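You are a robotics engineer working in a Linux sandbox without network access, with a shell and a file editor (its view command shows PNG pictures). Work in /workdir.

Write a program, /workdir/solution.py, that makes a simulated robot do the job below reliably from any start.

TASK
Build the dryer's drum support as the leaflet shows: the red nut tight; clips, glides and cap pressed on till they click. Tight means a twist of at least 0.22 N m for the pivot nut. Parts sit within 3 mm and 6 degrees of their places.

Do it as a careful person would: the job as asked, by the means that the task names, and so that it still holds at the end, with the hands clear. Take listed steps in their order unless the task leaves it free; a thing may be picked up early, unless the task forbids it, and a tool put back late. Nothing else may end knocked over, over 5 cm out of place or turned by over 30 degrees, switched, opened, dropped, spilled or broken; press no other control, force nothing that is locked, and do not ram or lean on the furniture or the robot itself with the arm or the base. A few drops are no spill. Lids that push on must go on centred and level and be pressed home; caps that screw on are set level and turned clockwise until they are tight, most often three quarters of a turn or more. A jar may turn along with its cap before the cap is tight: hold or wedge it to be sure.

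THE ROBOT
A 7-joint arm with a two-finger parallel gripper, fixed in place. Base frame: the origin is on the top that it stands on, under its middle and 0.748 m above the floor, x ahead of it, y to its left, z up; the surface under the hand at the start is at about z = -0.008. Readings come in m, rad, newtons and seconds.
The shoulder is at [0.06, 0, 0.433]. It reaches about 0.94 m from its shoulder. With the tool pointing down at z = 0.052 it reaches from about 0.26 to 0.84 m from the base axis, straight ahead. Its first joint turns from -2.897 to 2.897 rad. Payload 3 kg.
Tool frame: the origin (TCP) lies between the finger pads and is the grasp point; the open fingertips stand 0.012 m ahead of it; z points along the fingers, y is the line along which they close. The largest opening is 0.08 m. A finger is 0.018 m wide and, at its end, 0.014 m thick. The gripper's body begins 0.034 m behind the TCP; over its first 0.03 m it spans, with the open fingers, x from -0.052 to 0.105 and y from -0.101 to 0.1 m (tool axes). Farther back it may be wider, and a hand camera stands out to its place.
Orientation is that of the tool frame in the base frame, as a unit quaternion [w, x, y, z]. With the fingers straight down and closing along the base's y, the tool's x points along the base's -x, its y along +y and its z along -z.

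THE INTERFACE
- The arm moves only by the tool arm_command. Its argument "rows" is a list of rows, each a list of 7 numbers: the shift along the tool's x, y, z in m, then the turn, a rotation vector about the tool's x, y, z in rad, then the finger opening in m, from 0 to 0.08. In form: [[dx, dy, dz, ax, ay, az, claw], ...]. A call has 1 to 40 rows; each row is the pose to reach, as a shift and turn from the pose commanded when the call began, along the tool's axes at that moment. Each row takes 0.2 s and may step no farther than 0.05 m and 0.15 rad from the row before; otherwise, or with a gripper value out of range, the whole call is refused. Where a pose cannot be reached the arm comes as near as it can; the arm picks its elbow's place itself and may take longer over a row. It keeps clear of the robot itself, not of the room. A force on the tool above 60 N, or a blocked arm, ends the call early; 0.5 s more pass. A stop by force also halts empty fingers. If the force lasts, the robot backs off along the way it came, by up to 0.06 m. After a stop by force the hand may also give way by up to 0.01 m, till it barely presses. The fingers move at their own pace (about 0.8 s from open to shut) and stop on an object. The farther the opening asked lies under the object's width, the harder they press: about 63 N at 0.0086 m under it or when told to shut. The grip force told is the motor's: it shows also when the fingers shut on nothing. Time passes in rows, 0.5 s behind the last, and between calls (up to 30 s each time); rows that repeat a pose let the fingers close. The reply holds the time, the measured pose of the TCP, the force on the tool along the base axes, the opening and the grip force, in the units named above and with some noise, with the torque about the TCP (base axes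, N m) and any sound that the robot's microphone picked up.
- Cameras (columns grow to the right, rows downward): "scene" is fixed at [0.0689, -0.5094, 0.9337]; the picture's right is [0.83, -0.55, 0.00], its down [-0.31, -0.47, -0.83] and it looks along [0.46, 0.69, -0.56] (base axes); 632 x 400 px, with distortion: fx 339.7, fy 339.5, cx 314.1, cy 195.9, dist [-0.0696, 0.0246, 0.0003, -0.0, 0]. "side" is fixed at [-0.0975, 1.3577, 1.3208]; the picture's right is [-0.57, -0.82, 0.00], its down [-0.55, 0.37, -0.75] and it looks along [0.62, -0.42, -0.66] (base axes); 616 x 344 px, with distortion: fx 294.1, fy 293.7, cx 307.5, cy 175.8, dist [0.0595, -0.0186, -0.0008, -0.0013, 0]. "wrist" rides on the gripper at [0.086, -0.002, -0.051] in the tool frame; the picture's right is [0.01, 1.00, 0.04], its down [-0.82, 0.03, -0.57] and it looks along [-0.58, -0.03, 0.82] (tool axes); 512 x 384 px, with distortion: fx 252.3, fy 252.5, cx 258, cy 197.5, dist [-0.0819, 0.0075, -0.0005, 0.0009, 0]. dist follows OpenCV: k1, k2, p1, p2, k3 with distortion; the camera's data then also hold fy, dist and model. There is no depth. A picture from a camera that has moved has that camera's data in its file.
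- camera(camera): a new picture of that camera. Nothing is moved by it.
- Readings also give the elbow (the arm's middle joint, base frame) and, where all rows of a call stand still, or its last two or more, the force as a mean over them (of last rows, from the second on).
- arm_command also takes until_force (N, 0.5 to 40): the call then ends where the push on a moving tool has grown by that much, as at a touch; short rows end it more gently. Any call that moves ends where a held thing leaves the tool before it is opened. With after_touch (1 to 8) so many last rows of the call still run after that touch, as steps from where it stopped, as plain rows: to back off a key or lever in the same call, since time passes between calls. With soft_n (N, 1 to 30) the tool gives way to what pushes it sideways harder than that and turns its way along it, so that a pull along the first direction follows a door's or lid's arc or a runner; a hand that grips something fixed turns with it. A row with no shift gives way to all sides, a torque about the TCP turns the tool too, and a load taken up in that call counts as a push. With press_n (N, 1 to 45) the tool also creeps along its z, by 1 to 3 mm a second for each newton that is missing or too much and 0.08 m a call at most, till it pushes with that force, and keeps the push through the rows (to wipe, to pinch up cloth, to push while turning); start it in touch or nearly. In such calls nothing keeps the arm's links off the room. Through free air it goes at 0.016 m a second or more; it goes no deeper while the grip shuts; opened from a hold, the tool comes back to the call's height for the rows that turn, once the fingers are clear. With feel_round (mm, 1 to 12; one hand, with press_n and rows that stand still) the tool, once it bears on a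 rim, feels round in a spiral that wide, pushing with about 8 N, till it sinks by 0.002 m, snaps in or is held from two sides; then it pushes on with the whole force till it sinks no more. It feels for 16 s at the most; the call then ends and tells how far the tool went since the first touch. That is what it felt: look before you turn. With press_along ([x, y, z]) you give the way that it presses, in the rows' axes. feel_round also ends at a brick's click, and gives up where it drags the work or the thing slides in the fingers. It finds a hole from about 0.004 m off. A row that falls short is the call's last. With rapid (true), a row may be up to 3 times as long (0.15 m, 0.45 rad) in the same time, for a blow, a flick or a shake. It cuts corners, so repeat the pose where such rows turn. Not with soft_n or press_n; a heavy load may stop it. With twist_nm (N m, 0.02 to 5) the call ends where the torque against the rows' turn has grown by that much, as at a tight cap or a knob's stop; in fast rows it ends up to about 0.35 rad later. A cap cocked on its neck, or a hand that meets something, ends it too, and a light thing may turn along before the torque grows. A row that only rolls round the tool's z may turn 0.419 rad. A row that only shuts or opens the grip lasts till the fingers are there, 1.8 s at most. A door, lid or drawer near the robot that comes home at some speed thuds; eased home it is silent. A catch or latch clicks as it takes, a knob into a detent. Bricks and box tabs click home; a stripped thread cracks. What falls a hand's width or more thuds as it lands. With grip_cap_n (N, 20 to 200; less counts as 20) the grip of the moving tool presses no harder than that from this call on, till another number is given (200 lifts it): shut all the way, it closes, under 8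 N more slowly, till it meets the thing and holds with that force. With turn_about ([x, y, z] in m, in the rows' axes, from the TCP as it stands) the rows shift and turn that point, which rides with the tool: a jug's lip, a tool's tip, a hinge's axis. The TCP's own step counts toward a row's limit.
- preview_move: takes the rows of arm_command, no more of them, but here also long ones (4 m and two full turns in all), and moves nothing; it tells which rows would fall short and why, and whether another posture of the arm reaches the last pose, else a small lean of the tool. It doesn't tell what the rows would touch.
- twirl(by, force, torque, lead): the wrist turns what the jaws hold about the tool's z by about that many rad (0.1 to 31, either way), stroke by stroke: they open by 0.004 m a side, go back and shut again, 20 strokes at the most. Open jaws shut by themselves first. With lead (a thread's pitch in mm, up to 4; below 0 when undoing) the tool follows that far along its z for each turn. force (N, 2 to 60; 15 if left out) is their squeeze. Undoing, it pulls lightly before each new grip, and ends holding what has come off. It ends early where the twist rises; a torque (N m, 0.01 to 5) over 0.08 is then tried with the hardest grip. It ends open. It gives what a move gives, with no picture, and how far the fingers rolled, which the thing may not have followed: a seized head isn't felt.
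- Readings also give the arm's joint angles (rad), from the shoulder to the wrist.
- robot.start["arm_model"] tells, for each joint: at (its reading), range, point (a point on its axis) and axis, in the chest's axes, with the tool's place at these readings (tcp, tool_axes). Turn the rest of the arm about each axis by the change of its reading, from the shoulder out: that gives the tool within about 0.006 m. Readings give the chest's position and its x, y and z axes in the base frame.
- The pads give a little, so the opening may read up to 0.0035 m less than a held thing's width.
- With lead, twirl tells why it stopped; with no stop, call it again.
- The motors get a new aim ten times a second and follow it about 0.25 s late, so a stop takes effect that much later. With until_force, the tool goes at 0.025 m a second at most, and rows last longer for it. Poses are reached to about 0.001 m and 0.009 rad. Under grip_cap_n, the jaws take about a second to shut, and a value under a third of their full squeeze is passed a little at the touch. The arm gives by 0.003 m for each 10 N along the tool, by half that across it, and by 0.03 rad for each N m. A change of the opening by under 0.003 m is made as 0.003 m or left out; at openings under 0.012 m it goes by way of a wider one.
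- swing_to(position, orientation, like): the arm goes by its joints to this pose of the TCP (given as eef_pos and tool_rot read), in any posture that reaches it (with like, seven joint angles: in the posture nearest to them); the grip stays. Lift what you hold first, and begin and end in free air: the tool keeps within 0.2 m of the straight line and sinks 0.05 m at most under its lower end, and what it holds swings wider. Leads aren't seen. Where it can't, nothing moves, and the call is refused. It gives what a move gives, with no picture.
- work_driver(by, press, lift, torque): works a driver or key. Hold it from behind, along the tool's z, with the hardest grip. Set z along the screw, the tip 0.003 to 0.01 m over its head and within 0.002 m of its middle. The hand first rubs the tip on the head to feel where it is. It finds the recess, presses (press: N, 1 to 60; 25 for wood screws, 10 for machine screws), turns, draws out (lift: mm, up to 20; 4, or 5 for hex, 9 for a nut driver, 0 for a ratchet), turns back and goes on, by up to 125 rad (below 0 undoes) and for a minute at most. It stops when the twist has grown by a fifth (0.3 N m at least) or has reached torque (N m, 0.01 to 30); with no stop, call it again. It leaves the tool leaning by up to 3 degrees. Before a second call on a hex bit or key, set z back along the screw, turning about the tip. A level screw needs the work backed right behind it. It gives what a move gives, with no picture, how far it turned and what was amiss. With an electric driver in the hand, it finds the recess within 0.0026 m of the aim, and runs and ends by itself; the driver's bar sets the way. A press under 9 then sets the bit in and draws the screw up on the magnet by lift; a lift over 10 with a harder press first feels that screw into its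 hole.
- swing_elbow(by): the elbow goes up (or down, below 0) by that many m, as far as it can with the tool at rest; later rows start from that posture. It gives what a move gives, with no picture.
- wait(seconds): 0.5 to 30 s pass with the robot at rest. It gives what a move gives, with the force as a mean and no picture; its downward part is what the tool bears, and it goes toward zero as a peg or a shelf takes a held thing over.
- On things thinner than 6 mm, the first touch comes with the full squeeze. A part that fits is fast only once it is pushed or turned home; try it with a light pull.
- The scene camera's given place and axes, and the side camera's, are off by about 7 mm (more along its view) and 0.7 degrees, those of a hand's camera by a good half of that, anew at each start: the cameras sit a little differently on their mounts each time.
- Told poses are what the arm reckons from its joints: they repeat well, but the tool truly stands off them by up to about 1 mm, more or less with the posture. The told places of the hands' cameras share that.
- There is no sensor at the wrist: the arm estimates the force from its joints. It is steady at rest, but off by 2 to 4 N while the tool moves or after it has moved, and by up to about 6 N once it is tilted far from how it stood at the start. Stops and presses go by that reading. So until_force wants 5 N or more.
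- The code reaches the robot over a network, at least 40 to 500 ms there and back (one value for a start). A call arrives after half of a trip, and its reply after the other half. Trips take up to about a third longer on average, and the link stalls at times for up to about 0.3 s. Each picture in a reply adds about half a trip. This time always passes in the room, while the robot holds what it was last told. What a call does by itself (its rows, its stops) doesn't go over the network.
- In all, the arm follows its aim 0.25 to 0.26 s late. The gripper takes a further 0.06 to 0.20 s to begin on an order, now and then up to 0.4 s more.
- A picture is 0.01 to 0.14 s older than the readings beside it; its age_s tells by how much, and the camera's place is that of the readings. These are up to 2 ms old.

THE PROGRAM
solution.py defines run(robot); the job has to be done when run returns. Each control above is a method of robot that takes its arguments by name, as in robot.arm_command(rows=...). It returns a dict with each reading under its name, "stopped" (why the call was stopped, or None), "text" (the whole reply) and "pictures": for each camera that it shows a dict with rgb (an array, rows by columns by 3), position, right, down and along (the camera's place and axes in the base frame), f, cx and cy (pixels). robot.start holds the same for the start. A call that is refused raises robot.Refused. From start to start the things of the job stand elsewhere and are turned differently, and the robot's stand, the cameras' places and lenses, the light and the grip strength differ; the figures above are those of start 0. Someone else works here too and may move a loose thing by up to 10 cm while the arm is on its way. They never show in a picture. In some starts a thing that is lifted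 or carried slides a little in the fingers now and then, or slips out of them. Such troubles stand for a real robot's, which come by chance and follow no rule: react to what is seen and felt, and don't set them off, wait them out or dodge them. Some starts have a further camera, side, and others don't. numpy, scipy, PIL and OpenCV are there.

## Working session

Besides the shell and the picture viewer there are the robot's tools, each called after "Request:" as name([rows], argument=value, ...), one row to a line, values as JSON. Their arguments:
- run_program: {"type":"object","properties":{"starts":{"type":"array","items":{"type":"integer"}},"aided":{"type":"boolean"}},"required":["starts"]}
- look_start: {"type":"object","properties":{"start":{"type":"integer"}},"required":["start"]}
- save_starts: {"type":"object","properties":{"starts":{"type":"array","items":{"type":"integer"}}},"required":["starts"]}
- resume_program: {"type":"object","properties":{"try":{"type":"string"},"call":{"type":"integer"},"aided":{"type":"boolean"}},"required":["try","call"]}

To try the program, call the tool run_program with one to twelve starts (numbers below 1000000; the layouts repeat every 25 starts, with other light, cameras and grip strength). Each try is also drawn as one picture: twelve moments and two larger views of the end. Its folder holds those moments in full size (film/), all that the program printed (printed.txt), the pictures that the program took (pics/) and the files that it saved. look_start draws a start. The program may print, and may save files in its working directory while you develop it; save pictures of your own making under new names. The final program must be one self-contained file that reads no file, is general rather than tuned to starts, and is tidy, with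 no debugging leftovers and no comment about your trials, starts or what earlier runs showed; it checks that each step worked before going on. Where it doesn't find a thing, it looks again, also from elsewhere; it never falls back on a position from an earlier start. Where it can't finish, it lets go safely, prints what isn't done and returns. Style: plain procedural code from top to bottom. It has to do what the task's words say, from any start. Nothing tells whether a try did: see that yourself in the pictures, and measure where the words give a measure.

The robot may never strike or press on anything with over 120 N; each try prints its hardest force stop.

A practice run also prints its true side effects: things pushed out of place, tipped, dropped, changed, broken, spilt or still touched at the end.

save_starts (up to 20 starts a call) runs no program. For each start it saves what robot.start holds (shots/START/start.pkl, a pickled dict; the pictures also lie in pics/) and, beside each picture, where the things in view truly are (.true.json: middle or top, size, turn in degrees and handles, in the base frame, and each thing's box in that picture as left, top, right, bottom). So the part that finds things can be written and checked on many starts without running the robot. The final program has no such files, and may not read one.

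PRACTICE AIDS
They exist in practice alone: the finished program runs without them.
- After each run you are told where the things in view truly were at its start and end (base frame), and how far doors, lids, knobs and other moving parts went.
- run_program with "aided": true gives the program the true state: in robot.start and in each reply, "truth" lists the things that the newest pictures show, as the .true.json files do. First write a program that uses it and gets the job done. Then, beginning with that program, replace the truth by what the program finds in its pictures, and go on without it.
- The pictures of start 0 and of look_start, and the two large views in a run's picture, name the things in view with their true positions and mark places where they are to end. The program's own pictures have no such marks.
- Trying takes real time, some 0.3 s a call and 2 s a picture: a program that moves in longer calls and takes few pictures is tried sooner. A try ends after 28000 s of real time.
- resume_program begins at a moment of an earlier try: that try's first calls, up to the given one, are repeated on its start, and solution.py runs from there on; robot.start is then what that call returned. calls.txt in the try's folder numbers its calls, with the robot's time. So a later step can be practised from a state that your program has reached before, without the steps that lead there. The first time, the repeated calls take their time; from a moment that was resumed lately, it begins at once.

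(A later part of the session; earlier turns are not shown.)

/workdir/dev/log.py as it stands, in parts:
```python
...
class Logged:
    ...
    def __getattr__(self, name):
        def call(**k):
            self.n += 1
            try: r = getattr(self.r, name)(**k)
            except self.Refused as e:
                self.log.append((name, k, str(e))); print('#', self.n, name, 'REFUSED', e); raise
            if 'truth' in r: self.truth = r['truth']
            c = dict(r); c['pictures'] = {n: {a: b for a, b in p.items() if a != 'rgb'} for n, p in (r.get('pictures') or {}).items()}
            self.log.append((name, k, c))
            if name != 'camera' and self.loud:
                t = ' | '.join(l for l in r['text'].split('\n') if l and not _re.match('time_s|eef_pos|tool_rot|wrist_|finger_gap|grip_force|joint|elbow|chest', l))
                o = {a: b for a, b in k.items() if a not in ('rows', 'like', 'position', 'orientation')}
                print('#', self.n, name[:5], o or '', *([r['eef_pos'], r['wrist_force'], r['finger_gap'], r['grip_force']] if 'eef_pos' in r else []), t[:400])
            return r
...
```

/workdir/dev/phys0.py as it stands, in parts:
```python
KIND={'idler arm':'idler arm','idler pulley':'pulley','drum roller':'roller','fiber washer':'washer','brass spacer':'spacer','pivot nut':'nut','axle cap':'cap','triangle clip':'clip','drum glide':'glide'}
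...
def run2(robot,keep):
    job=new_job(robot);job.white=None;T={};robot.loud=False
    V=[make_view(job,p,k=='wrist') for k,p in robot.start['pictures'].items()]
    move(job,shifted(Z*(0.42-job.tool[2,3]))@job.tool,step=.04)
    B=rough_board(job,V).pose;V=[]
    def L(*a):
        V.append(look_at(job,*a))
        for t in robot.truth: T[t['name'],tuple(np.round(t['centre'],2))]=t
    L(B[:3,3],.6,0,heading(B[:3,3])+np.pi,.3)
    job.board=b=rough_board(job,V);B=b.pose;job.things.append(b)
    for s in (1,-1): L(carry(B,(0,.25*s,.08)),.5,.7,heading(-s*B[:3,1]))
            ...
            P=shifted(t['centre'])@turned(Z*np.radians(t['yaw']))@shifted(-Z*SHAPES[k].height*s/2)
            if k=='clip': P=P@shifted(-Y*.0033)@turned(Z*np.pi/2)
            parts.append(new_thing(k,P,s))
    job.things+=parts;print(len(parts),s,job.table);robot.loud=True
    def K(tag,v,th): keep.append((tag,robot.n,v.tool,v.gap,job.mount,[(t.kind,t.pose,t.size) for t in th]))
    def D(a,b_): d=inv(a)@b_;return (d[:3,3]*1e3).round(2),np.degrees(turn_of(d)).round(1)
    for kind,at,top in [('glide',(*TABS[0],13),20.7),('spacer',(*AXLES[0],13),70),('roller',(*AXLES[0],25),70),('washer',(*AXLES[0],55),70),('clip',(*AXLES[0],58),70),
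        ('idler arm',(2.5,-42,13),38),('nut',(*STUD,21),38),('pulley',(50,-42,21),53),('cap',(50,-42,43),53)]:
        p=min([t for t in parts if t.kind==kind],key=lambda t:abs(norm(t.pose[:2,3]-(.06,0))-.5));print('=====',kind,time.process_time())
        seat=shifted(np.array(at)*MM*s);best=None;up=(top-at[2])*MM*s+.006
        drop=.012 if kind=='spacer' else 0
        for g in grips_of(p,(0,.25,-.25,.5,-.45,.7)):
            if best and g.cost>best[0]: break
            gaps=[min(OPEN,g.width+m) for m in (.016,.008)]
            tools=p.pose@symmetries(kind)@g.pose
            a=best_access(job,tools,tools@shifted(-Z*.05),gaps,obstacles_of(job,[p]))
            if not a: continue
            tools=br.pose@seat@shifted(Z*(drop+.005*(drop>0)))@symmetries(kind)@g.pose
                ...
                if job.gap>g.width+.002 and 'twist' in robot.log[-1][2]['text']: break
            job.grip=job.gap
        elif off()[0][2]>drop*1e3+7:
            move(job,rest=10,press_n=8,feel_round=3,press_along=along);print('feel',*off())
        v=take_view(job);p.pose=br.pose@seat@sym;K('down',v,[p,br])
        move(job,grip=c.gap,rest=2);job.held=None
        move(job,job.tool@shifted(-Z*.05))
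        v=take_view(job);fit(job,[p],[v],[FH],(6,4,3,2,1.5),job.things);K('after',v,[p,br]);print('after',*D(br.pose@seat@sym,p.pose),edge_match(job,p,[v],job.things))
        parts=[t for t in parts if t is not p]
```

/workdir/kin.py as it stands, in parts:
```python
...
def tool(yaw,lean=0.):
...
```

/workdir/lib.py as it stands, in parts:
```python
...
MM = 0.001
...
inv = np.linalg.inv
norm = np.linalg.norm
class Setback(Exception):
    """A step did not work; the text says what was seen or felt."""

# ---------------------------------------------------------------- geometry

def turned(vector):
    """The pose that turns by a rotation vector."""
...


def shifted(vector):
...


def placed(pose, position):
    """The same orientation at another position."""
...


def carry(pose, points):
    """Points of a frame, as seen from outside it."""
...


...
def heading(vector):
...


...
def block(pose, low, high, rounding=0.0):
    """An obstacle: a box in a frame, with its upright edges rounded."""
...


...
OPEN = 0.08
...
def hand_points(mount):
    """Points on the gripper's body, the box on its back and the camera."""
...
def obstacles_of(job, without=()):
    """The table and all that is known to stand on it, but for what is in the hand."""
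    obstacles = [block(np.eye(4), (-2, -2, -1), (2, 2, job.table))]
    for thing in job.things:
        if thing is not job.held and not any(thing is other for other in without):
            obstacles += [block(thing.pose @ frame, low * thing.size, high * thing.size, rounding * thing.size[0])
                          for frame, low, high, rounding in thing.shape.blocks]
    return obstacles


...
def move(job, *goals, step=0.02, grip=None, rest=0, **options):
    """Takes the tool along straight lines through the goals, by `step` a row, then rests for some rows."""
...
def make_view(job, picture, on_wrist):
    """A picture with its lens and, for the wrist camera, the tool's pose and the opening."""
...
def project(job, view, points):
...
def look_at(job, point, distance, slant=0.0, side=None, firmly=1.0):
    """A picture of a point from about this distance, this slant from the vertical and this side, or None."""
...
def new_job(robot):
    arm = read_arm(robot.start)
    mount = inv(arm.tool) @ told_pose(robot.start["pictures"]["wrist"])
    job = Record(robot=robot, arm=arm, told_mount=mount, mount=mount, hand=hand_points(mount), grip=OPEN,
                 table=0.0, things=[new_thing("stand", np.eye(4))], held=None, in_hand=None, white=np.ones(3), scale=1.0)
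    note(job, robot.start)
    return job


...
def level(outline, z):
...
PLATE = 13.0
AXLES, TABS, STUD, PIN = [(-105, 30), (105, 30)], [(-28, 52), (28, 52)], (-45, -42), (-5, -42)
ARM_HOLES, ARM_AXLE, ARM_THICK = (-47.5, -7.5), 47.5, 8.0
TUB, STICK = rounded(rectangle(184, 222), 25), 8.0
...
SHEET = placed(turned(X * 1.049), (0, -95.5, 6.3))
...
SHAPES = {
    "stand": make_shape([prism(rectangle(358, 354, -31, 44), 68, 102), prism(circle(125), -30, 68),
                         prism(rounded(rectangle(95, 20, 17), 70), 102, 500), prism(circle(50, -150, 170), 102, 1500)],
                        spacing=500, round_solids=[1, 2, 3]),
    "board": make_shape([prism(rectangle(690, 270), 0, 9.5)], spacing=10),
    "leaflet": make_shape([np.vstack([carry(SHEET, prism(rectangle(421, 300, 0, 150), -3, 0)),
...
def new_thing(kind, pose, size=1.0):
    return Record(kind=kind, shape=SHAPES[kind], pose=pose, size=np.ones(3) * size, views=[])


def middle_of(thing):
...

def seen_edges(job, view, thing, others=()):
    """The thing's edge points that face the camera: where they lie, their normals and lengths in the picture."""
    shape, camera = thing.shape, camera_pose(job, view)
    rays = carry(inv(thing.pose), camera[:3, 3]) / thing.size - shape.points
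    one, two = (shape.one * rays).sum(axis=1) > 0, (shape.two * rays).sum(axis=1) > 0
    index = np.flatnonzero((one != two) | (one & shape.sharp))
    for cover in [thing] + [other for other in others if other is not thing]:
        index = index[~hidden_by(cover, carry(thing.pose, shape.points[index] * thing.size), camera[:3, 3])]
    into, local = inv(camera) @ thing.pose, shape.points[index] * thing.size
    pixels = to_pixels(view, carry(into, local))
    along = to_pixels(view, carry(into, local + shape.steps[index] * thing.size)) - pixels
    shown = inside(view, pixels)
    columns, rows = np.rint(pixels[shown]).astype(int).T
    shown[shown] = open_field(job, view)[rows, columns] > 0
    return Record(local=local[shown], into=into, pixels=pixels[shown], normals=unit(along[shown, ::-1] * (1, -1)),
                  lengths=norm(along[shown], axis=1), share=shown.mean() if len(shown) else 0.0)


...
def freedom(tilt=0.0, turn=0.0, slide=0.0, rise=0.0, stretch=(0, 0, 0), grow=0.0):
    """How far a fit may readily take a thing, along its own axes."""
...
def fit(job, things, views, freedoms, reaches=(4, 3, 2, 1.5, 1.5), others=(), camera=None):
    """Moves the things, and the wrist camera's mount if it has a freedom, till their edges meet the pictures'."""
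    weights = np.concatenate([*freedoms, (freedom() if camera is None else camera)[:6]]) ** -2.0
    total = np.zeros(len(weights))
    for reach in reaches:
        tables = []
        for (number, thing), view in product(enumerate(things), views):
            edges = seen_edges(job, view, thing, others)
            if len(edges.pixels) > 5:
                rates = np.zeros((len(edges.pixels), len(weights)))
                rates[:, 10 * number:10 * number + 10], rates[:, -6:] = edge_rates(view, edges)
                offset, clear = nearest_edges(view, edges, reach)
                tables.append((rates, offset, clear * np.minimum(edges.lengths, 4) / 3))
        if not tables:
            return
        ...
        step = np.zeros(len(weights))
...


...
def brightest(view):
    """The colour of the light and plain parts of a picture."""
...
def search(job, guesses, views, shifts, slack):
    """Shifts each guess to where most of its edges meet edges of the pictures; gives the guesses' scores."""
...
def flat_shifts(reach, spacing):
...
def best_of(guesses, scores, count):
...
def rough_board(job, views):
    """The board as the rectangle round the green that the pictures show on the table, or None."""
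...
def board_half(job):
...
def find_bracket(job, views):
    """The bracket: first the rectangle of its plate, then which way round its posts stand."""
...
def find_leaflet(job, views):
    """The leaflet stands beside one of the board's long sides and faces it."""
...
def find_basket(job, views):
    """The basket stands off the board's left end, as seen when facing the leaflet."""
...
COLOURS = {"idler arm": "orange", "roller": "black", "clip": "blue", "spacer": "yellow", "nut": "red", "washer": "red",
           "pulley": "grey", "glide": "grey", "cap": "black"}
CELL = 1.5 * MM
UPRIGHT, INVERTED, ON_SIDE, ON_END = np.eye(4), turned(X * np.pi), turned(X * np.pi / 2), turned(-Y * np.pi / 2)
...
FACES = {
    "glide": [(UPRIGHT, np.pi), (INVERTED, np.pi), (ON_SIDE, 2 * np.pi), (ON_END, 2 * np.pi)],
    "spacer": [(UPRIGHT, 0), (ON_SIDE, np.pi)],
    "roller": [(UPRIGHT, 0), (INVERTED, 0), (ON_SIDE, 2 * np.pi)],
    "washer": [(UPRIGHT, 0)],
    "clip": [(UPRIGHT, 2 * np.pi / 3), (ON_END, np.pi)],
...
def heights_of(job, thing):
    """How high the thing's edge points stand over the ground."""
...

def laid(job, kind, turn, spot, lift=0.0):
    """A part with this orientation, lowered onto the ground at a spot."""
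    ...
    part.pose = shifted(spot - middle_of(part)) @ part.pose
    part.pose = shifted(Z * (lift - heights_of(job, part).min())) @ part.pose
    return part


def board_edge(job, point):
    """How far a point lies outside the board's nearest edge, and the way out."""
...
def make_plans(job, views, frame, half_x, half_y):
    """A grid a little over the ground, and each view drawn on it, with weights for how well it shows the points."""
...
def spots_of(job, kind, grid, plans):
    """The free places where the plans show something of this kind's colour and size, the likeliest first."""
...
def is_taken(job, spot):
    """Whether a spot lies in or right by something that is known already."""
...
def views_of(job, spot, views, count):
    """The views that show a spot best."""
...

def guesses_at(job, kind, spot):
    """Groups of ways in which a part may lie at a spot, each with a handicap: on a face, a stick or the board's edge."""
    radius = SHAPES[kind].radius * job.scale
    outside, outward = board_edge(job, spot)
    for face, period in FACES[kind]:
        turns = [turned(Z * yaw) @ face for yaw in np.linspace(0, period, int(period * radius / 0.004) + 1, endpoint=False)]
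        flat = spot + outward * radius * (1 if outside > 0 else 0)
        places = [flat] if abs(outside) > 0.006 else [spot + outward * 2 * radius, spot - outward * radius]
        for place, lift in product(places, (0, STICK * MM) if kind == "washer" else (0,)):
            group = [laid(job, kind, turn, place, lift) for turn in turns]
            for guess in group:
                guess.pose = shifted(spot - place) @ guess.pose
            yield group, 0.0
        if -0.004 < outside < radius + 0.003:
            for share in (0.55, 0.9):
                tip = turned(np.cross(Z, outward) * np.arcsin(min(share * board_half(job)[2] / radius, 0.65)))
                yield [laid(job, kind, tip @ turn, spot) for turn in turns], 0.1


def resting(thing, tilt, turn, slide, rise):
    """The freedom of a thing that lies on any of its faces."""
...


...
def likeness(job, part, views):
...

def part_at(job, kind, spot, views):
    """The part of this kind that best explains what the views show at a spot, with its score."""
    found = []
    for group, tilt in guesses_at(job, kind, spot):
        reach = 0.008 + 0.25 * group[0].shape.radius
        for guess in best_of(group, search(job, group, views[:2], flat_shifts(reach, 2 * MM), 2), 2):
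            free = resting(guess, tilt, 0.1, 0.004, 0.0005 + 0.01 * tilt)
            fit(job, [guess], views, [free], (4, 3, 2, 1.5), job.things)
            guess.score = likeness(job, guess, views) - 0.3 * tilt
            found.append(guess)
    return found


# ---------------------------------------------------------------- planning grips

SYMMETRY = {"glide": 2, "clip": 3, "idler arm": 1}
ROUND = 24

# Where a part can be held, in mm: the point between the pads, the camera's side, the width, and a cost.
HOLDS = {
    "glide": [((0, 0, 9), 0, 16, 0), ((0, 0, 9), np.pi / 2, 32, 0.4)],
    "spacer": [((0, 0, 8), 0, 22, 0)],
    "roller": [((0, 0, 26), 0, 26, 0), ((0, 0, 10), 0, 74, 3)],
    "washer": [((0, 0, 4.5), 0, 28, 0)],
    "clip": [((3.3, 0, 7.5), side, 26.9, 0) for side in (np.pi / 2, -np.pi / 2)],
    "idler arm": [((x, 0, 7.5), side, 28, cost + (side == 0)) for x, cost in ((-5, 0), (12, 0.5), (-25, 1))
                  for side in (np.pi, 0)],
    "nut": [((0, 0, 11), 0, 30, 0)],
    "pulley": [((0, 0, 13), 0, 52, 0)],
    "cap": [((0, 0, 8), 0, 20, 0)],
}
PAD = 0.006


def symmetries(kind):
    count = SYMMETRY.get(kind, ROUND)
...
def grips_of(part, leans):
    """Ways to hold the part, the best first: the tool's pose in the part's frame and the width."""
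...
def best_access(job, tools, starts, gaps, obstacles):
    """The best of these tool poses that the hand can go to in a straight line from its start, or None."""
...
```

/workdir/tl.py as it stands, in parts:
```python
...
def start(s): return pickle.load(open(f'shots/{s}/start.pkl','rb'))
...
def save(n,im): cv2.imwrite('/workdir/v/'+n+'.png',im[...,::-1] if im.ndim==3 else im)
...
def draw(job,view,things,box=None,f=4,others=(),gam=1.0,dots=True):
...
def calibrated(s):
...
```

```bash
cd /workdir && python3 - <<'E'
p='src/55_parts.py';s=open(p).read()
a=s.index('def guesses_at');b=s.index('def resting')
s=s[:a]+'''def guesses_at(job, kind, spot):
    """Groups of ways in which a part may lie at a spot (flat, on a stick, tipped over the board's edge), with their tilt."""
    radius = SHAPES[kind].radius * job.scale
    outside, outward = board_edge(job, spot)
    ways_to_lie = [(spot, 0.0)]
    if -0.014 < outside < radius + 0.008:
        beside = spot + outward * (radius + 0.02)
        ways_to_lie = [(beside, np.arcsin(min(share * board_half(job)[2] / radius, 0.65))) for share in (0, 0.55, 0.9)]
        ways_to_lie += [(spot - outward * 0.02, 0.0)] * (outside < 0.012)
    for (face, period), (place, tilt), lift in product(FACES[kind], ways_to_lie, (0, STICK * MM)):
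        if not lift or kind == "washer":
            yaws = np.linspace(0, period, int(period * radius / 0.004) + 1, endpoint=False)
            group = [laid(job, kind, turned(np.cross(Z, outward) * tilt) @ turned(Z * yaw) @ face, place) for yaw in yaws]
            for guess in group:
                guess.pose = shifted(spot - place + Z * lift) @ guess.pose
            yield group, tilt


'''+s[b:]
s=s.replace('def laid(job, kind, turn, spot, lift=0.0)','def laid(job, kind, turn, spot)').replace("shifted(Z * (lift - heights_of(job, part).min()))","shifted(-Z * heights_of(job, part).min())").replace("* (outside < 0.012)","* int(outside < 0.012)")
a=s.index('def part_at')
s=s[:a]+'''def part_at(job, kind, spot, views):
    """The part of this kind that best explains the views at a spot, with its score and its lead over other faces."""
    found = []
    shifts = flat_shifts(0.008 + 0.2 * SHAPES[kind].radius, 2 * MM)
    for group, tilt in guesses_at(job, kind, spot):
        for guess in best_of(group, search(job, group, views[:2], shifts, 2), 2):
            free = resting(guess, 0.1, 0.1, 0.004, 0.0015) if tilt else resting(guess, 0.005, 0.1, 0.004, 0.0005)
            fit(job, [guess], views, [free], (5, 3, 2, 1.5), job.things)
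            guess.score = likeness(job, guess, views) - 0.03 * (tilt > 0)
            found.append(guess)
    best = max(found, key=lambda guess: guess.score)
    best.lead = best.score - max([guess.score for guess in found if abs(guess.pose[2, 2] - best.pose[2, 2]) > 0.6], default=0)
    best.views = views
    return best


def find_parts(job, kinds, views, frame, half_x, half_y):
    """Takes note of the parts that the views show in an area; `kinds` names each as often as it is sought."""
    grid, plans = make_plans(job, views, frame, half_x, half_y)
    parts = []
    for kind in [kind for kind in COLOURS if kind in kinds]:
        found = []
        for spot in [spot for spot in spots_of(job, kind, grid, plans)[:30] if not is_taken(job, spot)][:8]:
            near = views_of(job, spot, views, 3)
            if near and sum(part.score > 0.68 for part in found) < kinds.count(kind):
                part = part_at(job, kind, spot, near)
                if kind not in LOOKS_LIKE or part.score > part_at(job, LOOKS_LIKE[kind], spot, near).score:
                    twins = [other for other in found if norm(middle_of(other) - middle_of(part)) < 0.015]
                    found = others(found, twins) + [max(twins + [part], key=lambda twin: twin.score)]
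        found = [part for part in found if part.score > 0.45 and not is_taken(job, middle_of(part) + Z * 0.008)]
        found = best_of(found, [part.score for part in found], kinds.count(kind))
        job.things += found
        parts += found
    return parts
'''
s=s.replace('CELL = 1.5','LOOKS_LIKE = {"nut": "washer", "washer": "nut"}\nCELL = 1.5')
open(p,'w').write(s)
p='src/40_fit.py';s=open(p).read()
s=s.replace('size=np.ones(3) * size, views=[])','size=np.ones(3) * size, views=[], seat=None)')
s=s.replace('others=()','covers=()').replace('for cover in [thing] + [other for other in others if other is not thing]:','for cover in [thing] + others(covers, [thing]):').replace('thing, others)','thing, covers)')
open(p,'w').write(s)
p='src/00_head.py';s=open(p).read()
s=s.replace('''

# ---------------------------------------------------------------- geometry''','''

def others(things, without):
    return [thing for thing in things if not any(thing is other for other in without)]


# ---------------------------------------------------------------- geometry''')
open(p,'w').write(s)
p='src/10_arm.py';s=open(p).read()
s=s.replace('''(2, 2, job.table))]
    for thing in job.things:
        if thing is not job.held and not any(thing is other for other in without):
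            obstacles += [block(thing.pose @ frame, low * thing.size, high * thing.size, rounding * thing.size[0])
                          for frame, low, high, rounding in thing.shape.blocks]''','''(2, 2, job.table + job.unseen))]
    for thing in others(job.things, [job.held, *without]):
        obstacles += [block(thing.pose @ frame, low * thing.size, high * thing.size, rounding * thing.size[0])
                      for frame, low, high, rounding in thing.shape.blocks]''')
open(p,'w').write(s)
p='src/20_camera.py';s=open(p).read()
s=s.replace('''table=0.0, things=[new_thing("stand", np.eye(4))], held=None, in_hand=None, white=np.ones(3), scale=1.0)''','''table=0.0, unseen=0.0, things=[new_thing("stand", np.eye(4))], held=None, in_hand=None, white=None,
                 scale=1.0)''')
open(p,'w').write(s)
p='src/31_models.py';s=open(p).read()
s=s.rstrip('\n')+'''
SHAPES["leaflet"].blocks = [(np.eye(4), np.array([-213, y, 0]) * MM, np.array([213, 98, z]) * MM, 0)
                            for y, z in ((-100, 8), (-10, 150))]
SHAPES["leaflet"].blocks.append((placed(SHEET, SHEET[:3, 3] * MM), np.array([-213, 0, -45]) * MM,
                                 np.array([213, 303, 3]) * MM, 0))
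'''
open(p,'w').write(s)
E
cat > src/58_survey.py <<'E'
# ---------------------------------------------------------------- looking round

BOARD_FREEDOM = freedom(0, 0.03, 0.01, 0.01, (0.03, 0.03, 0))
MOUNT_FREEDOM = freedom(0.007, 0.007, 0.004, 0.004)


def looks(job, aims):
    """The pictures of those aims of look_at that the arm can take."""
    return [view for view in (look_at(job, *aim) for aim in aims) if view]


def looks_over(job, places, distance, slant=0.0):
    """Pictures of places on and round the board, beginning at the nearer end of the list."""
    points = carry(job.board.pose, level(np.array(places), 0))
    if norm(points[-1] - job.tool[:3, 3]) < norm(points[0] - job.tool[:3, 3]):
        points = points[::-1]
    return looks(job, [(point, distance, slant) for point in points])


def looks_at_bracket(job):
    middle = middle_of(job.bracket)
    return looks(job, [(middle, 0.28, 0.45, heading(-middle) + side) for side in (-1.5, 0, 1.5)])


def overview(job):
    """Finds the board and the leaflet from high up."""
    views = [make_view(job, picture, name == "wrist") for name, picture in job.robot.start["pictures"].items()]
    move(job, shifted(Z * max(0.0, 0.42 - job.tool[2, 3])) @ job.tool, step=0.04)
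    job.unseen = 0.28
    board = rough_board(job, views)
    aims = [board.pose[:3, 3]] if board else []
    views = []
    for aim in aims + [np.array([0.45, y, 0]) for y in (0, 0.35, -0.35)]:
        views += looks(job, [(aim, 0.6, 0, heading(-aim), 0.3)])
        job.board = rough_board(job, views)
        if job.board and np.abs(job.board.size - 1).max() < 0.15:
            break
    else:
        raise Setback("the board was not found")
    job.things.append(job.board)
    across = job.board.pose[:3, 1]
    views += looks(job, [(carry(job.board.pose, (0, 0.25 * side, 0.08)), 0.5, 0.7, heading(-side * across))
                         for side in (1, -1)])
    job.leaflet = find_leaflet(job, views)
    job.things.append(job.leaflet)
    if carry(inv(job.board.pose), job.leaflet.pose[:3, 3])[1] < 0:
        job.board.pose = job.board.pose @ turned(Z * np.pi)
    return views


def survey(job):
    """Finds all that stands on the table, and with it the table's height, the parts' size and the camera's mount."""
    far = overview(job)
    job.unseen = 0.125
    near = looks_over(job, [(-0.4, 0.1), (-0.22, -0.04), (0, 0.06), (0.2, -0.06), (0.34, 0.02)], 0.33)
    job.white = np.median([brightest(view) for view in near], axis=0)
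    fit(job, [job.board], far + near, [BOARD_FREEDOM], (10, 8, 6, 4), job.things, MOUNT_FREEDOM)
    job.table = job.board.pose[2, 3]
    job.bracket = find_bracket(job, far[:1] + near)
    job.things.append(job.bracket)
    near += looks_at_bracket(job)
    fit(job, [job.board, job.bracket], far + near, [BOARD_FREEDOM, freedom(0.03, 0.03, 0.005, 0.005, grow=0.02)],
        (6, 4, 3, 2, 2, 1.5), job.things, MOUNT_FREEDOM)
    job.table, job.scale, job.hand = job.board.pose[2, 3], job.bracket.size[0], hand_points(job.mount)
    job.leaflet.pose[2, 3] = job.table
    fit(job, [job.leaflet], far + near, [freedom(0, 0.05, 0.01)], (6, 4, 3, 2))
    job.things.append(find_basket(job, far + near))
    find_parts(job, [seat.kind for seat in SEATS], near, job.board.pose, 0.52, 0.38)
    job.unseen = 0.0


def look_closely(job, part):
    """Finds a part anew from close by, also where it has been moved to; None if it is not near."""
    views, distance, side = [], 0.17, None
    for _ in range(6):
        spot = middle_of(part)
        views += looks(job, [(spot, distance, 0.75 * bool(views), side)])
        job.things = others(job.things, [part])
        found = find_parts(job, [part.kind], views, shifted(spot), 0.14, 0.14) if views else []
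        if not found and distance > 0.2:
            return None
        if not found:
            views, distance, side = [], 0.3, None
            continue
        part = found[0]
        print("   closely", part.kind, len(views), middle_of(part).round(4), part.pose[2, :3].round(2), round(part.score, 2), round(part.lead, 2))  #dev
        if distance > 0.2 or norm(middle_of(part) - spot) > 0.03:
            views, distance, side = [], 0.17, None
        elif part.lead > 0.12 / len(views) or len(views) > 2:
            return part
        else:
            distance, side = 0.13, heading(job.tool[:3, 0]) + (len(views) - 1) * np.pi / 2
    return part if found else None
E
python3 - <<'E'
p='/workdir/src/31_models.py';s=open(p).read()
s+='''

# The leaflet's steps in their order: each part's place on the bracket and the top of the post that takes it, in mm.
IDLER = (STUD[0] - ARM_HOLES[0], STUD[1])
IDLER_AXLE = (IDLER[0] + ARM_AXLE, IDLER[1])
SEATS = [Record(kind=kind, place=np.array([*at, height]) * MM, post=(top - height) * MM) for kind, places, height, top in (
    ("glide", TABS, PLATE, 20.7), ("spacer", AXLES, PLATE, 70), ("roller", AXLES, 25, 70), ("washer", AXLES, 55, 70),
    ("clip", AXLES, 58, 70), ("idler arm", [IDLER], PLATE, 38), ("nut", [STUD], 21, 38),
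    ("pulley", [IDLER_AXLE], 21, 53), ("cap", [IDLER_AXLE], 43, 53)) for at in places]
'''
open(p,'w').write(s)
p='/workdir/dev/phys0.py';s=open(p).read()
a=s.index('    V=[make_view');b=s.index('    def K(')
s=s[:a]+'''    survey(job);br=job.bracket;s=job.scale;lf=job.leaflet
    print([t.kind for t in job.things],s,job.table)
'''+s[b:]
s=s.replace("p=min([t for t in parts if t.kind==kind]","p=min([t for t in job.things if t.kind==kind and not t.seat]").replace("time.process_time())\n","time.process_time());robot.loud=False;p=look_closely(job,p);robot.loud=True\n").replace("        parts=[t for t in parts if t is not p]\n","        p.seat=1\n")
open(p,'w').write(s)
p='/workdir/dev/log.py';s=open(p).read()
s=s.replace("if name != 'camera' and self.loud:","if name != 'camera' and (name != 'swing_to' or r['stopped']) and self.loud:").replace("t[:400])","t.replace('the force on the tool changed by as much as was asked; the commanded pose now lies on the row\\'s line, as far along as the tool got','TOUCH')[:400])")
open(p,'w').write(s)
E
cat > build.py <<'E'
import sys,glob
parts=[open(f).read().strip('\n') for f in sorted(glob.glob('/workdir/src/*.py'))]
text='\n\n\n'.join(parts)+'\n'
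open('/workdir/lib.py','w').write(text)
if not sys.argv[1:]: text=''.join(l for l in text.splitlines(True) if not l.rstrip().endswith('#dev'))
for f in sys.argv[1:]: text+='\n\n'+open(f).read()
open('/workdir/solution.py','w').write(text)
E
cat > g1.py <<'E'
from p1 import *
import os
for s in [int(a) for a in sys.argv[1:]] or SV:
    job,V,T=calibrated(s);t0=time.time()
    if not os.path.exists(f'/tmp/parts{s}.pkl'):
        job.things.append(find_basket(job,V[:7]))
        P=find_parts(job,[x.kind for x in SEATS],V[3:],job.board.pose,.52,.38)
        pickle.dump([(t.kind,t.pose,t.size) for t in job.things[4:]],open(f'/tmp/parts{s}.pkl','wb'))
    else: job.things+=[new_thing(*t) for t in pickle.load(open(f'/tmp/parts{s}.pkl','rb'))];P=job.things[5:]
    out=[];t1=time.time()
    for p in P:
        t,d=near(T,middle_of(p));e=np.degrees(np.arccos(np.clip(p.pose[2,2],-1,1)))-t['tilt']
        if KIND.get(t['name'])!=p.kind or d>.005 or abs(e)>5: out.append(f'[{p.kind} {d:.3f} {e:.0f}]')
        best=None
        for g in grips_of(p,(0,.25,-.25,.5,-.45,.7)):
            if best and g.cost>best[0]: break
            tools=p.pose@symmetries(p.kind)@g.pose
            a=best_access(job,tools,tools@shifted(-Z*.05),[min(OPEN,g.width+m) for m in (.016,.008)],obstacles_of(job,[p]))
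            if a and (not best or g.cost+a.cost<best[0]): best=(g.cost+a.cost,g,a)
        if not best: out.append(f'{p.kind} NONE {p.pose[:2,3].round(2)} {t["tilt"]};')
        elif best[0]>1: out.append(f'{p.kind} {best[1].lean} {best[1].cost:.1f} {best[2].cost:.1f};')
    print(s,len(P),*out,round(t1-t0),round(time.time()-t1))
E
python3 build.py dev/log.py dev/phys0.py; python3 g1.py 100 101 102 103 104 105 106 107 > /tmp/a & python3 g1.py 109 110 112 113 114 119 120 121 > /tmp/b; wait; cat /tmp/a /tmp/b
```

```text
100 14 clip -0.25 1.4 0.4; spacer NONE [0.19 0.37] 0; spacer 0.5 2.7 0.8; washer -0.45 1.4 0.8; washer -0.45 1.4 1.1; 15 2
101 14 clip NONE [0.12 0.24] 0; spacer -0.25 1.4 0.8; washer -0.45 1.4 0.9; [glide 0.001 90] glide NONE [0.24 0.37] 0; cap NONE [0.16 0.47] 180; 15 2
102 14 spacer 0.5 2.7 1.6; glide -0.25 1.1 1.1; cap NONE [0.18 0.09] 0; 15 1
103 14 clip 0.25 1.4 1.2; washer 0.7 2.1 0.2; washer 0.7 2.1 0.4; 13 1
104 13 clip -0.25 1.4 0.1; spacer 0.5 2.7 0.6; washer -0.25 0.8 0.3; washer NONE [0.18 0.15] 0; 26 1
105 14 spacer 0.5 2.7 0.4; spacer 0.25 1.4 1.1; glide NONE [ 0.07 -0.27] 90; glide -0.25 0.8 0.5; 13 1
106 14 spacer 0.25 1.4 0.4; 11 1
107 14 [idler arm 0.005 -16] idler arm NONE [0.62 0.2 ] 21; spacer NONE [0.74 0.19] 90; washer 0.5 1.5 0.4; [cap 0.001 -180] 22 2
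109 14 clip -0.25 1.4 0.5; clip -0.25 1.4 0.1; spacer -0.25 1.4 0.5; washer 0.5 1.5 0.3; 17 1
110 14 clip -0.25 1.4 0.5; clip NONE [0.84 0.18] 36; spacer -0.25 1.4 0.6; washer 0.5 1.5 0.4; washer 0.5 1.5 1.1; 10 1
112 14 clip NONE [0.02 0.32] 0; spacer -0.25 0.8 0.6; washer 0.5 1.5 0.7; washer -0.25 0.8 0.4; 17 2
113 14 clip 0.7 3.3 0.7; spacer -0.25 1.4 0.5; glide 0 1.0 0.4; glide 0.7 3.1 0.8; 11 1
114 14 clip 0.5 2.1 0.9; clip -0.25 1.9 0.4; spacer NONE [0.35 0.24] 0; glide NONE [ 0.66 -0.37] 90; 14 2
119 14 spacer 0.5 2.7 0.4; [glide 0.001 90] glide NONE [ 0.19 -0.03] 0; cap 0.5 2.7 0.5; 18 1
120 14 idler arm NONE [0.58 0.31] 0; clip 0.5 2.7 0.9; spacer 0.5 2.7 0.2; washer -0.25 0.8 0.6; 14 2
121 14 clip 0.5 2.7 0.2; washer -0.25 0.8 0.8; glide NONE [ 0.83 -0.05] 90; glide 0.5 2.1 0.3; 23 2
```

Request:
run_program(starts=[0], aided=true)

```text
start 0: the program crashed; ended at 128 s after 52 calls; force stops 0; side effects: none; picture: runs/008_start0/film.png
truly, at the start (base frame, m): drum support bracket middle [0.474, 0.164, 0.035], turned 2.0 degrees; idler arm middle [0.455, 0.336, 0.021], turned -112.0 degrees; idler pulley middle [0.585, 0.293, 0.012], turned -125.0 degrees; drum roller middle [0.33, 0.315, 0.016], turned -158.0 degrees; fiber washer middle [0.187, 0.198, 0.01], turned 169.0 degrees; brass spacer middle [0.185, 0.375, -0.002], turned -35.0 degrees; drum roller middle [0.257, 0.19, 0.016], turned -113.0 degrees; fiber washer middle [0.183, 0.128, 0.01], turned -171.0 degrees; pivot nut middle [0.712, 0.182, 0.01], turned 32.0 degrees; axle cap middle [0.687, 0.032, 0.0], turned -13.0 degrees; triangle clip middle [0.722, 0.309, 0.006], turned -121.0 degrees; drum glide middle [0.653, 0.077, 0.01], turned -179.0 degrees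; triangle clip middle [0.852, 0.156, -0.004], turned -101.0 degrees; drum glide middle [0.739, 0.017, 0.001], turned 140.0 degrees; green work board middle [0.485, 0.209, 0.0], turned -4.0 degrees
truly, at the end (base frame, m): drum support bracket middle [0.475, 0.164, 0.035], turned 2.0 degrees; idler arm middle [0.455, 0.336, 0.021], turned -112.0 degrees; idler pulley middle [0.585, 0.293, 0.012], turned -125.0 degrees; brass spacer middle [0.145, 0.327, -0.002], turned -37.0 degrees; drum roller middle [0.331, 0.315, 0.016], turned -158.0 degrees; fiber washer middle [0.187, 0.198, 0.01], turned 169.0 degrees; brass spacer middle [0.185, 0.375, -0.002], turned -35.0 degrees; drum roller middle [0.257, 0.19, 0.016], turned -113.0 degrees; fiber washer middle [0.183, 0.128, 0.01], turned -171.0 degrees; pivot nut middle [0.712, 0.182, 0.01], turned 32.0 degrees; axle cap middle [0.62, -0.009, 0.0], turned -9.0 degrees; triangle clip middle [0.722, 0.309, 0.006], turned -121.0 degrees; drum glide middle [0.446, 0.211, 0.024], turned -178.0 degrees; triangle clip middle [0.852, 0.156, -0.004], turned -101.0 degrees; drum glide middle [0.739, 0.017, 0.001], turned 140.0 degrees; orange t-shirt middle [0.001, 0.36, 0.027], its own corners (two of the hem, then the upper outer ends) [[0.08, 0.359, -0.003], [0.007, 0.356, -0.003], [-0.042, 0.461, -0.003], [0.051, 0.28, -0.003]], the middle of its top edge [-0.082, 0.388, 0.001], 20% lying open
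e [ 0.07 -0.84  0.13] [ 0.   0.  -0.7] 0.7166676221107913
# 33 arm_c {'until_force': 10} [0.6527, 0.0775, 0.0154] [2.1, 1.4, -1.4] 0.0314 0.0 
miss [-0.23 -0.16  0.84] [0.1 0.  0. ]
# 34 arm_c  [0.6525, 0.0774, 0.0154] [2.1, 1.4, -1.3] 0.0145 63.2 mean force: [2.08, 1.39, -1.33]
width 0.015499615477230375
# 35 arm_c  [0.652, 0.0774, 0.0555] [1.0, 0.2, -1.9] 0.0145 62.7 
hand [-0.26  0.82 -0.24] [ 0.6  0.6 -0.7] 0.638434674317959
# 39 arm_c  [0.4448, 0.2142, 0.0427] [0.1, 1.2, -2.4] 0.0145 63.3 
hand [-1.74  0.57  0.95] [ 0.  -1.4  0. ] 0.7579906840141217 br [ 0.16 -0.78  0.39] [-0.  0. -0.] 0.6054749665206033
# 41 arm_c  [0.4457, 0.2136, 0.0401] [0.6, 2.1, -0.7] 0.0145 62.8 
above [-0.49  0.58 10.02] [-0.1 -0.   0.2]
# 42 arm_c {'until_force': 6} [0.4458, 0.2139, 0.039] [-0.1, 1.3, -0.7] 0.0145 62.6 stopped in row 3: TOUCH
touch [-0.38  0.88  8.91] [-0.1 -0.   0.2]
# 43 arm_c {'press_n': 30, 'feel_round': 3, 'press_along': [-0.025, -0.0, 1.0]} [0.4451, 0.2112, 0.029] [1.7, 1.0, -1.2] 0.0145 63.0 mean force: [-1.09, 0.33, 8.36] | the tool went since the first touch: [-0.0012, -0.0026, -0.0098] | heard: snap | stopped in row 10: it sank and bears again, or is held from two sides; the commanded pose is now the measured one
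feel [-1.43 -1.89 -1.05] [-0.3  1.   0.1]
# 44 arm_c {'press_n': 45, 'press_along': [-0.025, -0.0, 1.0]} [0.4453, 0.2113, 0.029] [-12.4, -6.6, 43.8] 0.0145 63.0 mean force: [-11.18, -6.05, 39.62]
press [-1.2  -1.79 -1.05] [-0.3  0.9  0.1]
# 45 arm_c {'press_n': 3, 'press_along': [-0.025, -0.0, 1.0]} [0.4453, 0.2113, 0.029] [-0.3, 0.2, 2.1] 0.0145 62.9 mean force: [-1.61, -0.63, 7.13]
ease [-1.2  -1.79 -1.05] [-0.3  0.9  0.1]
# 47 arm_c  [0.445, 0.2111, 0.0276] [0.6, -0.2, -0.3] 0.0314 0.1 mean force: [0.36, -0.03, 0.33]
# 48 arm_c  [0.4443, 0.2109, 0.0779] [-0.4, 0.8, -2.5] 0.0314 0.0 
after [ 0.14 -1.53 -0.14] [ 0.4 -0.   1.1] 0.6914966495949395
===== spacer 35.625008301
   closely spacer 1 [ 0.1848  0.3749 -0.0023] [-0. -0.  1.] 0.9 0.53
Traceback (most recent call last):
  File "solution.py", line 1188, in run
    try: run2(robot,keep)
         ~~~~^^^^^^^^^^^^
  File "solution.py", line 1212, in run2
    _,g,a,c=best;print('lean',g.lean,g.cost,a.cost,c.cost)
    ^^^^^^^
TypeError: cannot unpack non-iterable NoneType object
```

```bash
cd /workdir; head -c -1800 $(ls -d runs/* | tail -1)/printed.txt | cut -c1-520
```

```text
['stand', 'board', 'leaflet', 'bracket', 'basket', 'idler arm', 'roller', 'roller', 'clip', 'clip', 'spacer', 'spacer', 'nut', 'washer', 'washer', 'pulley', 'glide', 'glide', 'cap'] 0.9687259673225965 -0.008093111554238266
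===== glide 31.376922625
   closely glide 1 [0.6526 0.0808 0.0092] [-0.  1.  0.] 0.72 0.01
   closely glide 2 [0.6526 0.0808 0.0092] [-0.  1.  0.] 0.72 0.02
   closely glide 3 [0.6528 0.0782 0.0099] [-0. -0.  1.] 0.72 0.08
lean 0 0 0.07202982541408984 0.055927311762240556
# 30 arm_c  [0.6493, 0.0823, 0.0666] [-0.5, -0.7, -0.7] 0.0314 0.1 mean force: [-0.5, -0.76, -0.76]
pre [ 0.07 -0.84  0.13] [ 0.   0.  -0.7] 0.7166676221107913
# 33 arm_c {'until_force': 10} [0.6527, 0.0775, 0.0154] [2.1, 1.4, -1.4] 0.0314 0.0 
miss [-0.23 -0.16  0.84] [0.1 0.  0. ]
# 34 arm_c  [0.6525, 0.0774, 0.0154] [2.1, 1.4, -1.3] 0.0145 63.2 mean force: [2.08, 1.39, -1.33]
width 0.015499615477230375
# 35 arm_c  [0.652, 0.0774, 0.0555] [1.0, 0.2, -1.9] 0.0145 62.7 
hand [-0.26  0.82 -0.24] [ 0.6  0.6 -0.7] 0.638434674317959
# 39 arm_c  [0.4448, 0.2142, 0.0427] [0.1, 1.2, -2.4] 0.0145 63.3 
hand [-1.74  0.57  0.95] [ 0.  -1.4  0. ] 0.7579906840141217 br [ 0.16 -0.78  0.39] [-0.  0. -0.] 0.6054749665206033
# 41 arm_c  [0.4457, 0.2136, 0.0401] [0.6, 2.1, -0.7] 0.0145 62.8 
above [-0.49  0.
```

```bash
cd /workdir && cat >> tl.py <<'E'
def rundir(r):
    return r if '/' in str(r) else sorted(glob.glob(f'/workdir/runs/*{r}'))[-1]
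def runlog(r):
    d=rundir(r);st,log=pickle.load(open(d+'/log.pkl','rb'))
    for n,p in st['pictures'].items(): p['rgb']=cv2.imread(f'{d}/pics/000_{n}.png')[...,::-1].copy()
    return d,st,log
def picture(d,log,n):
    p=dict(log[n-1][2]['pictures']['wrist']);p['rgb']=cv2.imread(f'{d}/pics/{n:03d}_wrist.png')[...,::-1].copy();return p
def kept(r):
    import lib
    d,st,log=runlog(r);job=lib.new_job(lib.Record(start=st));out=[]
    for tag,n,tool,gap,mount,th in pickle.load(open(d+'/keep.pkl','rb')):
        job.mount=mount;job.gap=gap
        out.append((tag,n,lib.make_view(job,picture(d,log,n),True),[lib.new_thing(*t) for t in th]))
    return job,out
E
cat > k1.py <<'E'
from m0 import *
import sys
job,K=kept(sys.argv[1]);ims=[]
for tag,n,v,th in K:
    if len(sys.argv)>2 and not any(a in(tag,th[0].kind,str(n)) for a in sys.argv[2:]): continue
    c=project(job,v,middle_of(th[0]));h=max(60,np.ptp(project(job,v,carry(th[0].pose,th[0].shape.corners)),axis=0).max()*.7)
    im=draw(job,v,th,np.array((c[0]-h,c[1]-h,c[0]+h,c[1]+h)),f=460,others=th,gam=.8)[::-1,::-1].copy()
    cv2.putText(im,f'{n} {tag}',(5,20),0,.6,(255,255,0),2);ims.append(im)
save('a',grid(ims,4))
E
python3 k1.py start0
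```

```text
[ WARN:0@0.386] global loadsave.cpp:275 findDecoder imread_('/workdir/runs/008_start0/pics/036_wrist.png'): can't open/read file: check file path/integrity
Traceback (most recent call last):
  File "/workdir/k1.py", line 3, in <module>
    job,K=kept(sys.argv[1]);ims=[]
          ~~~~^^^^^^^^^^^^^
  File "/workdir/tl.py", line 60, in kept
    out.append((tag,n,lib.make_view(job,picture(d,log,n),True),[lib.new_thing(*t) for t in th]))
                                        ~~~~~~~^^^^^^^^^
  File "/workdir/tl.py", line 54, in picture
    p=dict(log[n-1][2]['pictures']['wrist']);p['rgb']=cv2.imread(f'{d}/pics/{n:03d}_wrist.png')[...,::-1].copy();return p
                                                      ~~~~~~~~~~~~~~~~~~~~~~~~~~~~~~~~~~~~~~~~~^^^^^^^^^^
TypeError: 'NoneType' object is not subscriptable
```

View /workdir/v/a.png

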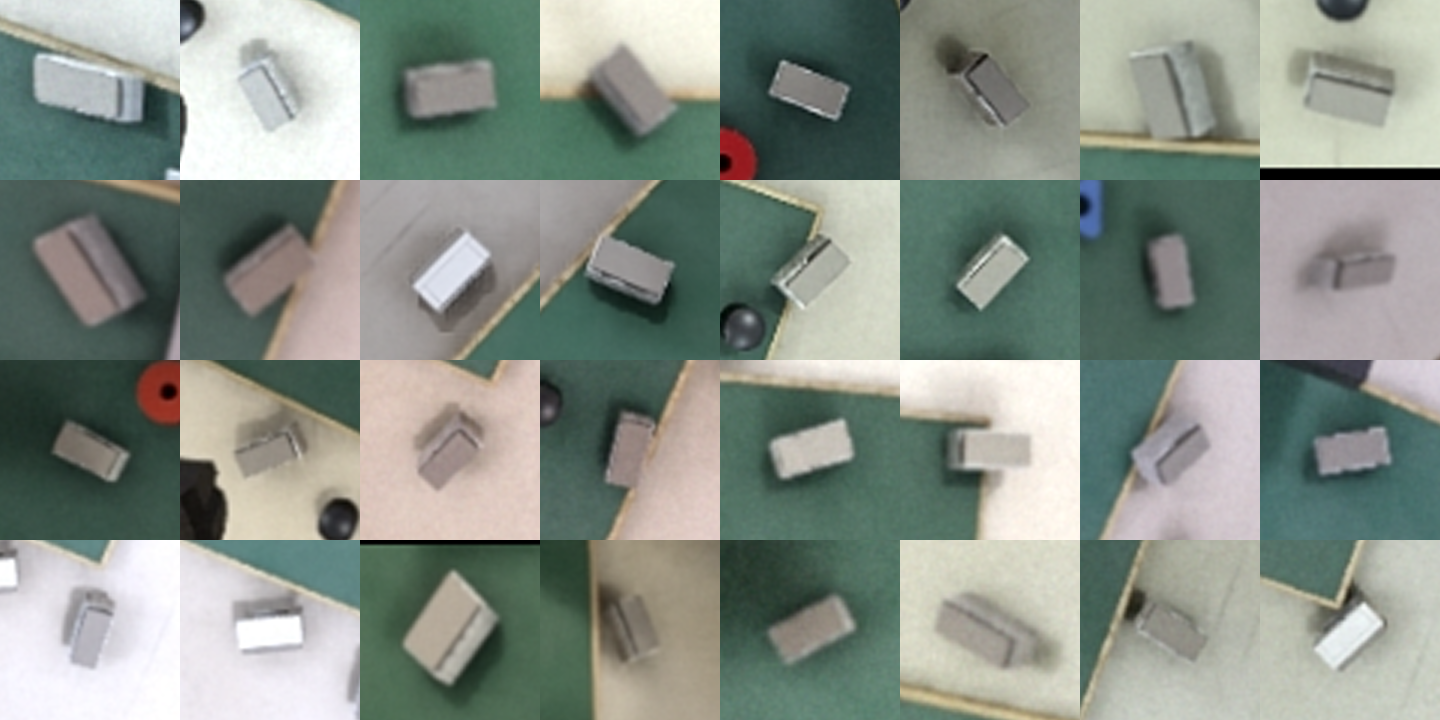

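```bash
cd /workdir && ls runs/008_start0/pics | grep png | tr '\n' ' '; ls -la runs/008_start0 runs/003_start0; grep -c camera runs/008_start0/calls.txt
```

```text
000_scene.png 000_side.png 000_wrist.png 003_wrist.png 006_wrist.png 009_wrist.png 011_wrist.png 014_wrist.png 016_wrist.png 019_wrist.png 021_wrist.png 024_wrist.png 026_wrist.png 029_wrist.png 032_wrist.png 034_wrist.png 037_wrist.png 042_wrist.png 047_wrist.png 052_wrist.png 059_wrist.png 063_wrist.png 067_wrist.png runs/003_start0:
total 19264
drwxr-xr-x  4 agent agent     4096 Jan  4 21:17 .
drwxr-xr-x 22 agent agent     4096 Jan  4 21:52 ..
-rw-r--r--  1 agent agent     1384 Jan  1  1970 calls.txt
-rw-r--r--  1 agent agent 17881500 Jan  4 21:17 ex0.pkl
drwxr-xr-x  2 agent agent     4096 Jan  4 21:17 film
-rw-r--r--  1 agent agent  1807082 Jan  1  1970 film.png
drwxr-xr-x  2 agent agent     4096 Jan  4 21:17 pics
-rw-r--r--  1 agent agent     8113 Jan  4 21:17 printed.txt
-rw-r--r--  1 agent agent     2491 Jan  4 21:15 solution.py

runs/008_start0:
total 2032
drwxr-xr-x  4 agent agent    4096 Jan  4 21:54 .
drwxr-xr-x 22 agent agent    4096 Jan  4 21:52 ..
-rw-r--r--  1 agent agent     989 Jan  1  1970 calls.txt
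drwxr-xr-x  2 agent agent    4096 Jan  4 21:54 film
-rw-r--r--  1 agent agent 1809707 Jan  1  1970 film.png
-rw-r--r--  1 agent agent    2500 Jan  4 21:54 keep.pkl
-rw-r--r--  1 agent agent  175405 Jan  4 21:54 log.pkl
drwxr-xr-x  2 agent agent    4096 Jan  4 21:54 pics
-rw-r--r--  1 agent agent    3098 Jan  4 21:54 printed.txt
-rw-r--r--  1 agent agent   63793 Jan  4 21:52 solution.py
20
```

```bash
cd /workdir && python3 - <<'E'
s=open('tl.py').read()
s=s.replace("""p['rgb']=cv2.imread(f'{d}/pics/{n:03d}_wrist.png')""","""p['rgb']=cv2.imread(sorted(glob.glob(d+'/pics/*_wrist.png'),key=lambda f:int(f.split('/')[-1].split('_')[0]))[sum(l[0]=='camera' for l in log[:n])])""")
open('tl.py','w').write(s)
E
python3 k1.py start0
```

```text
(no output)
```

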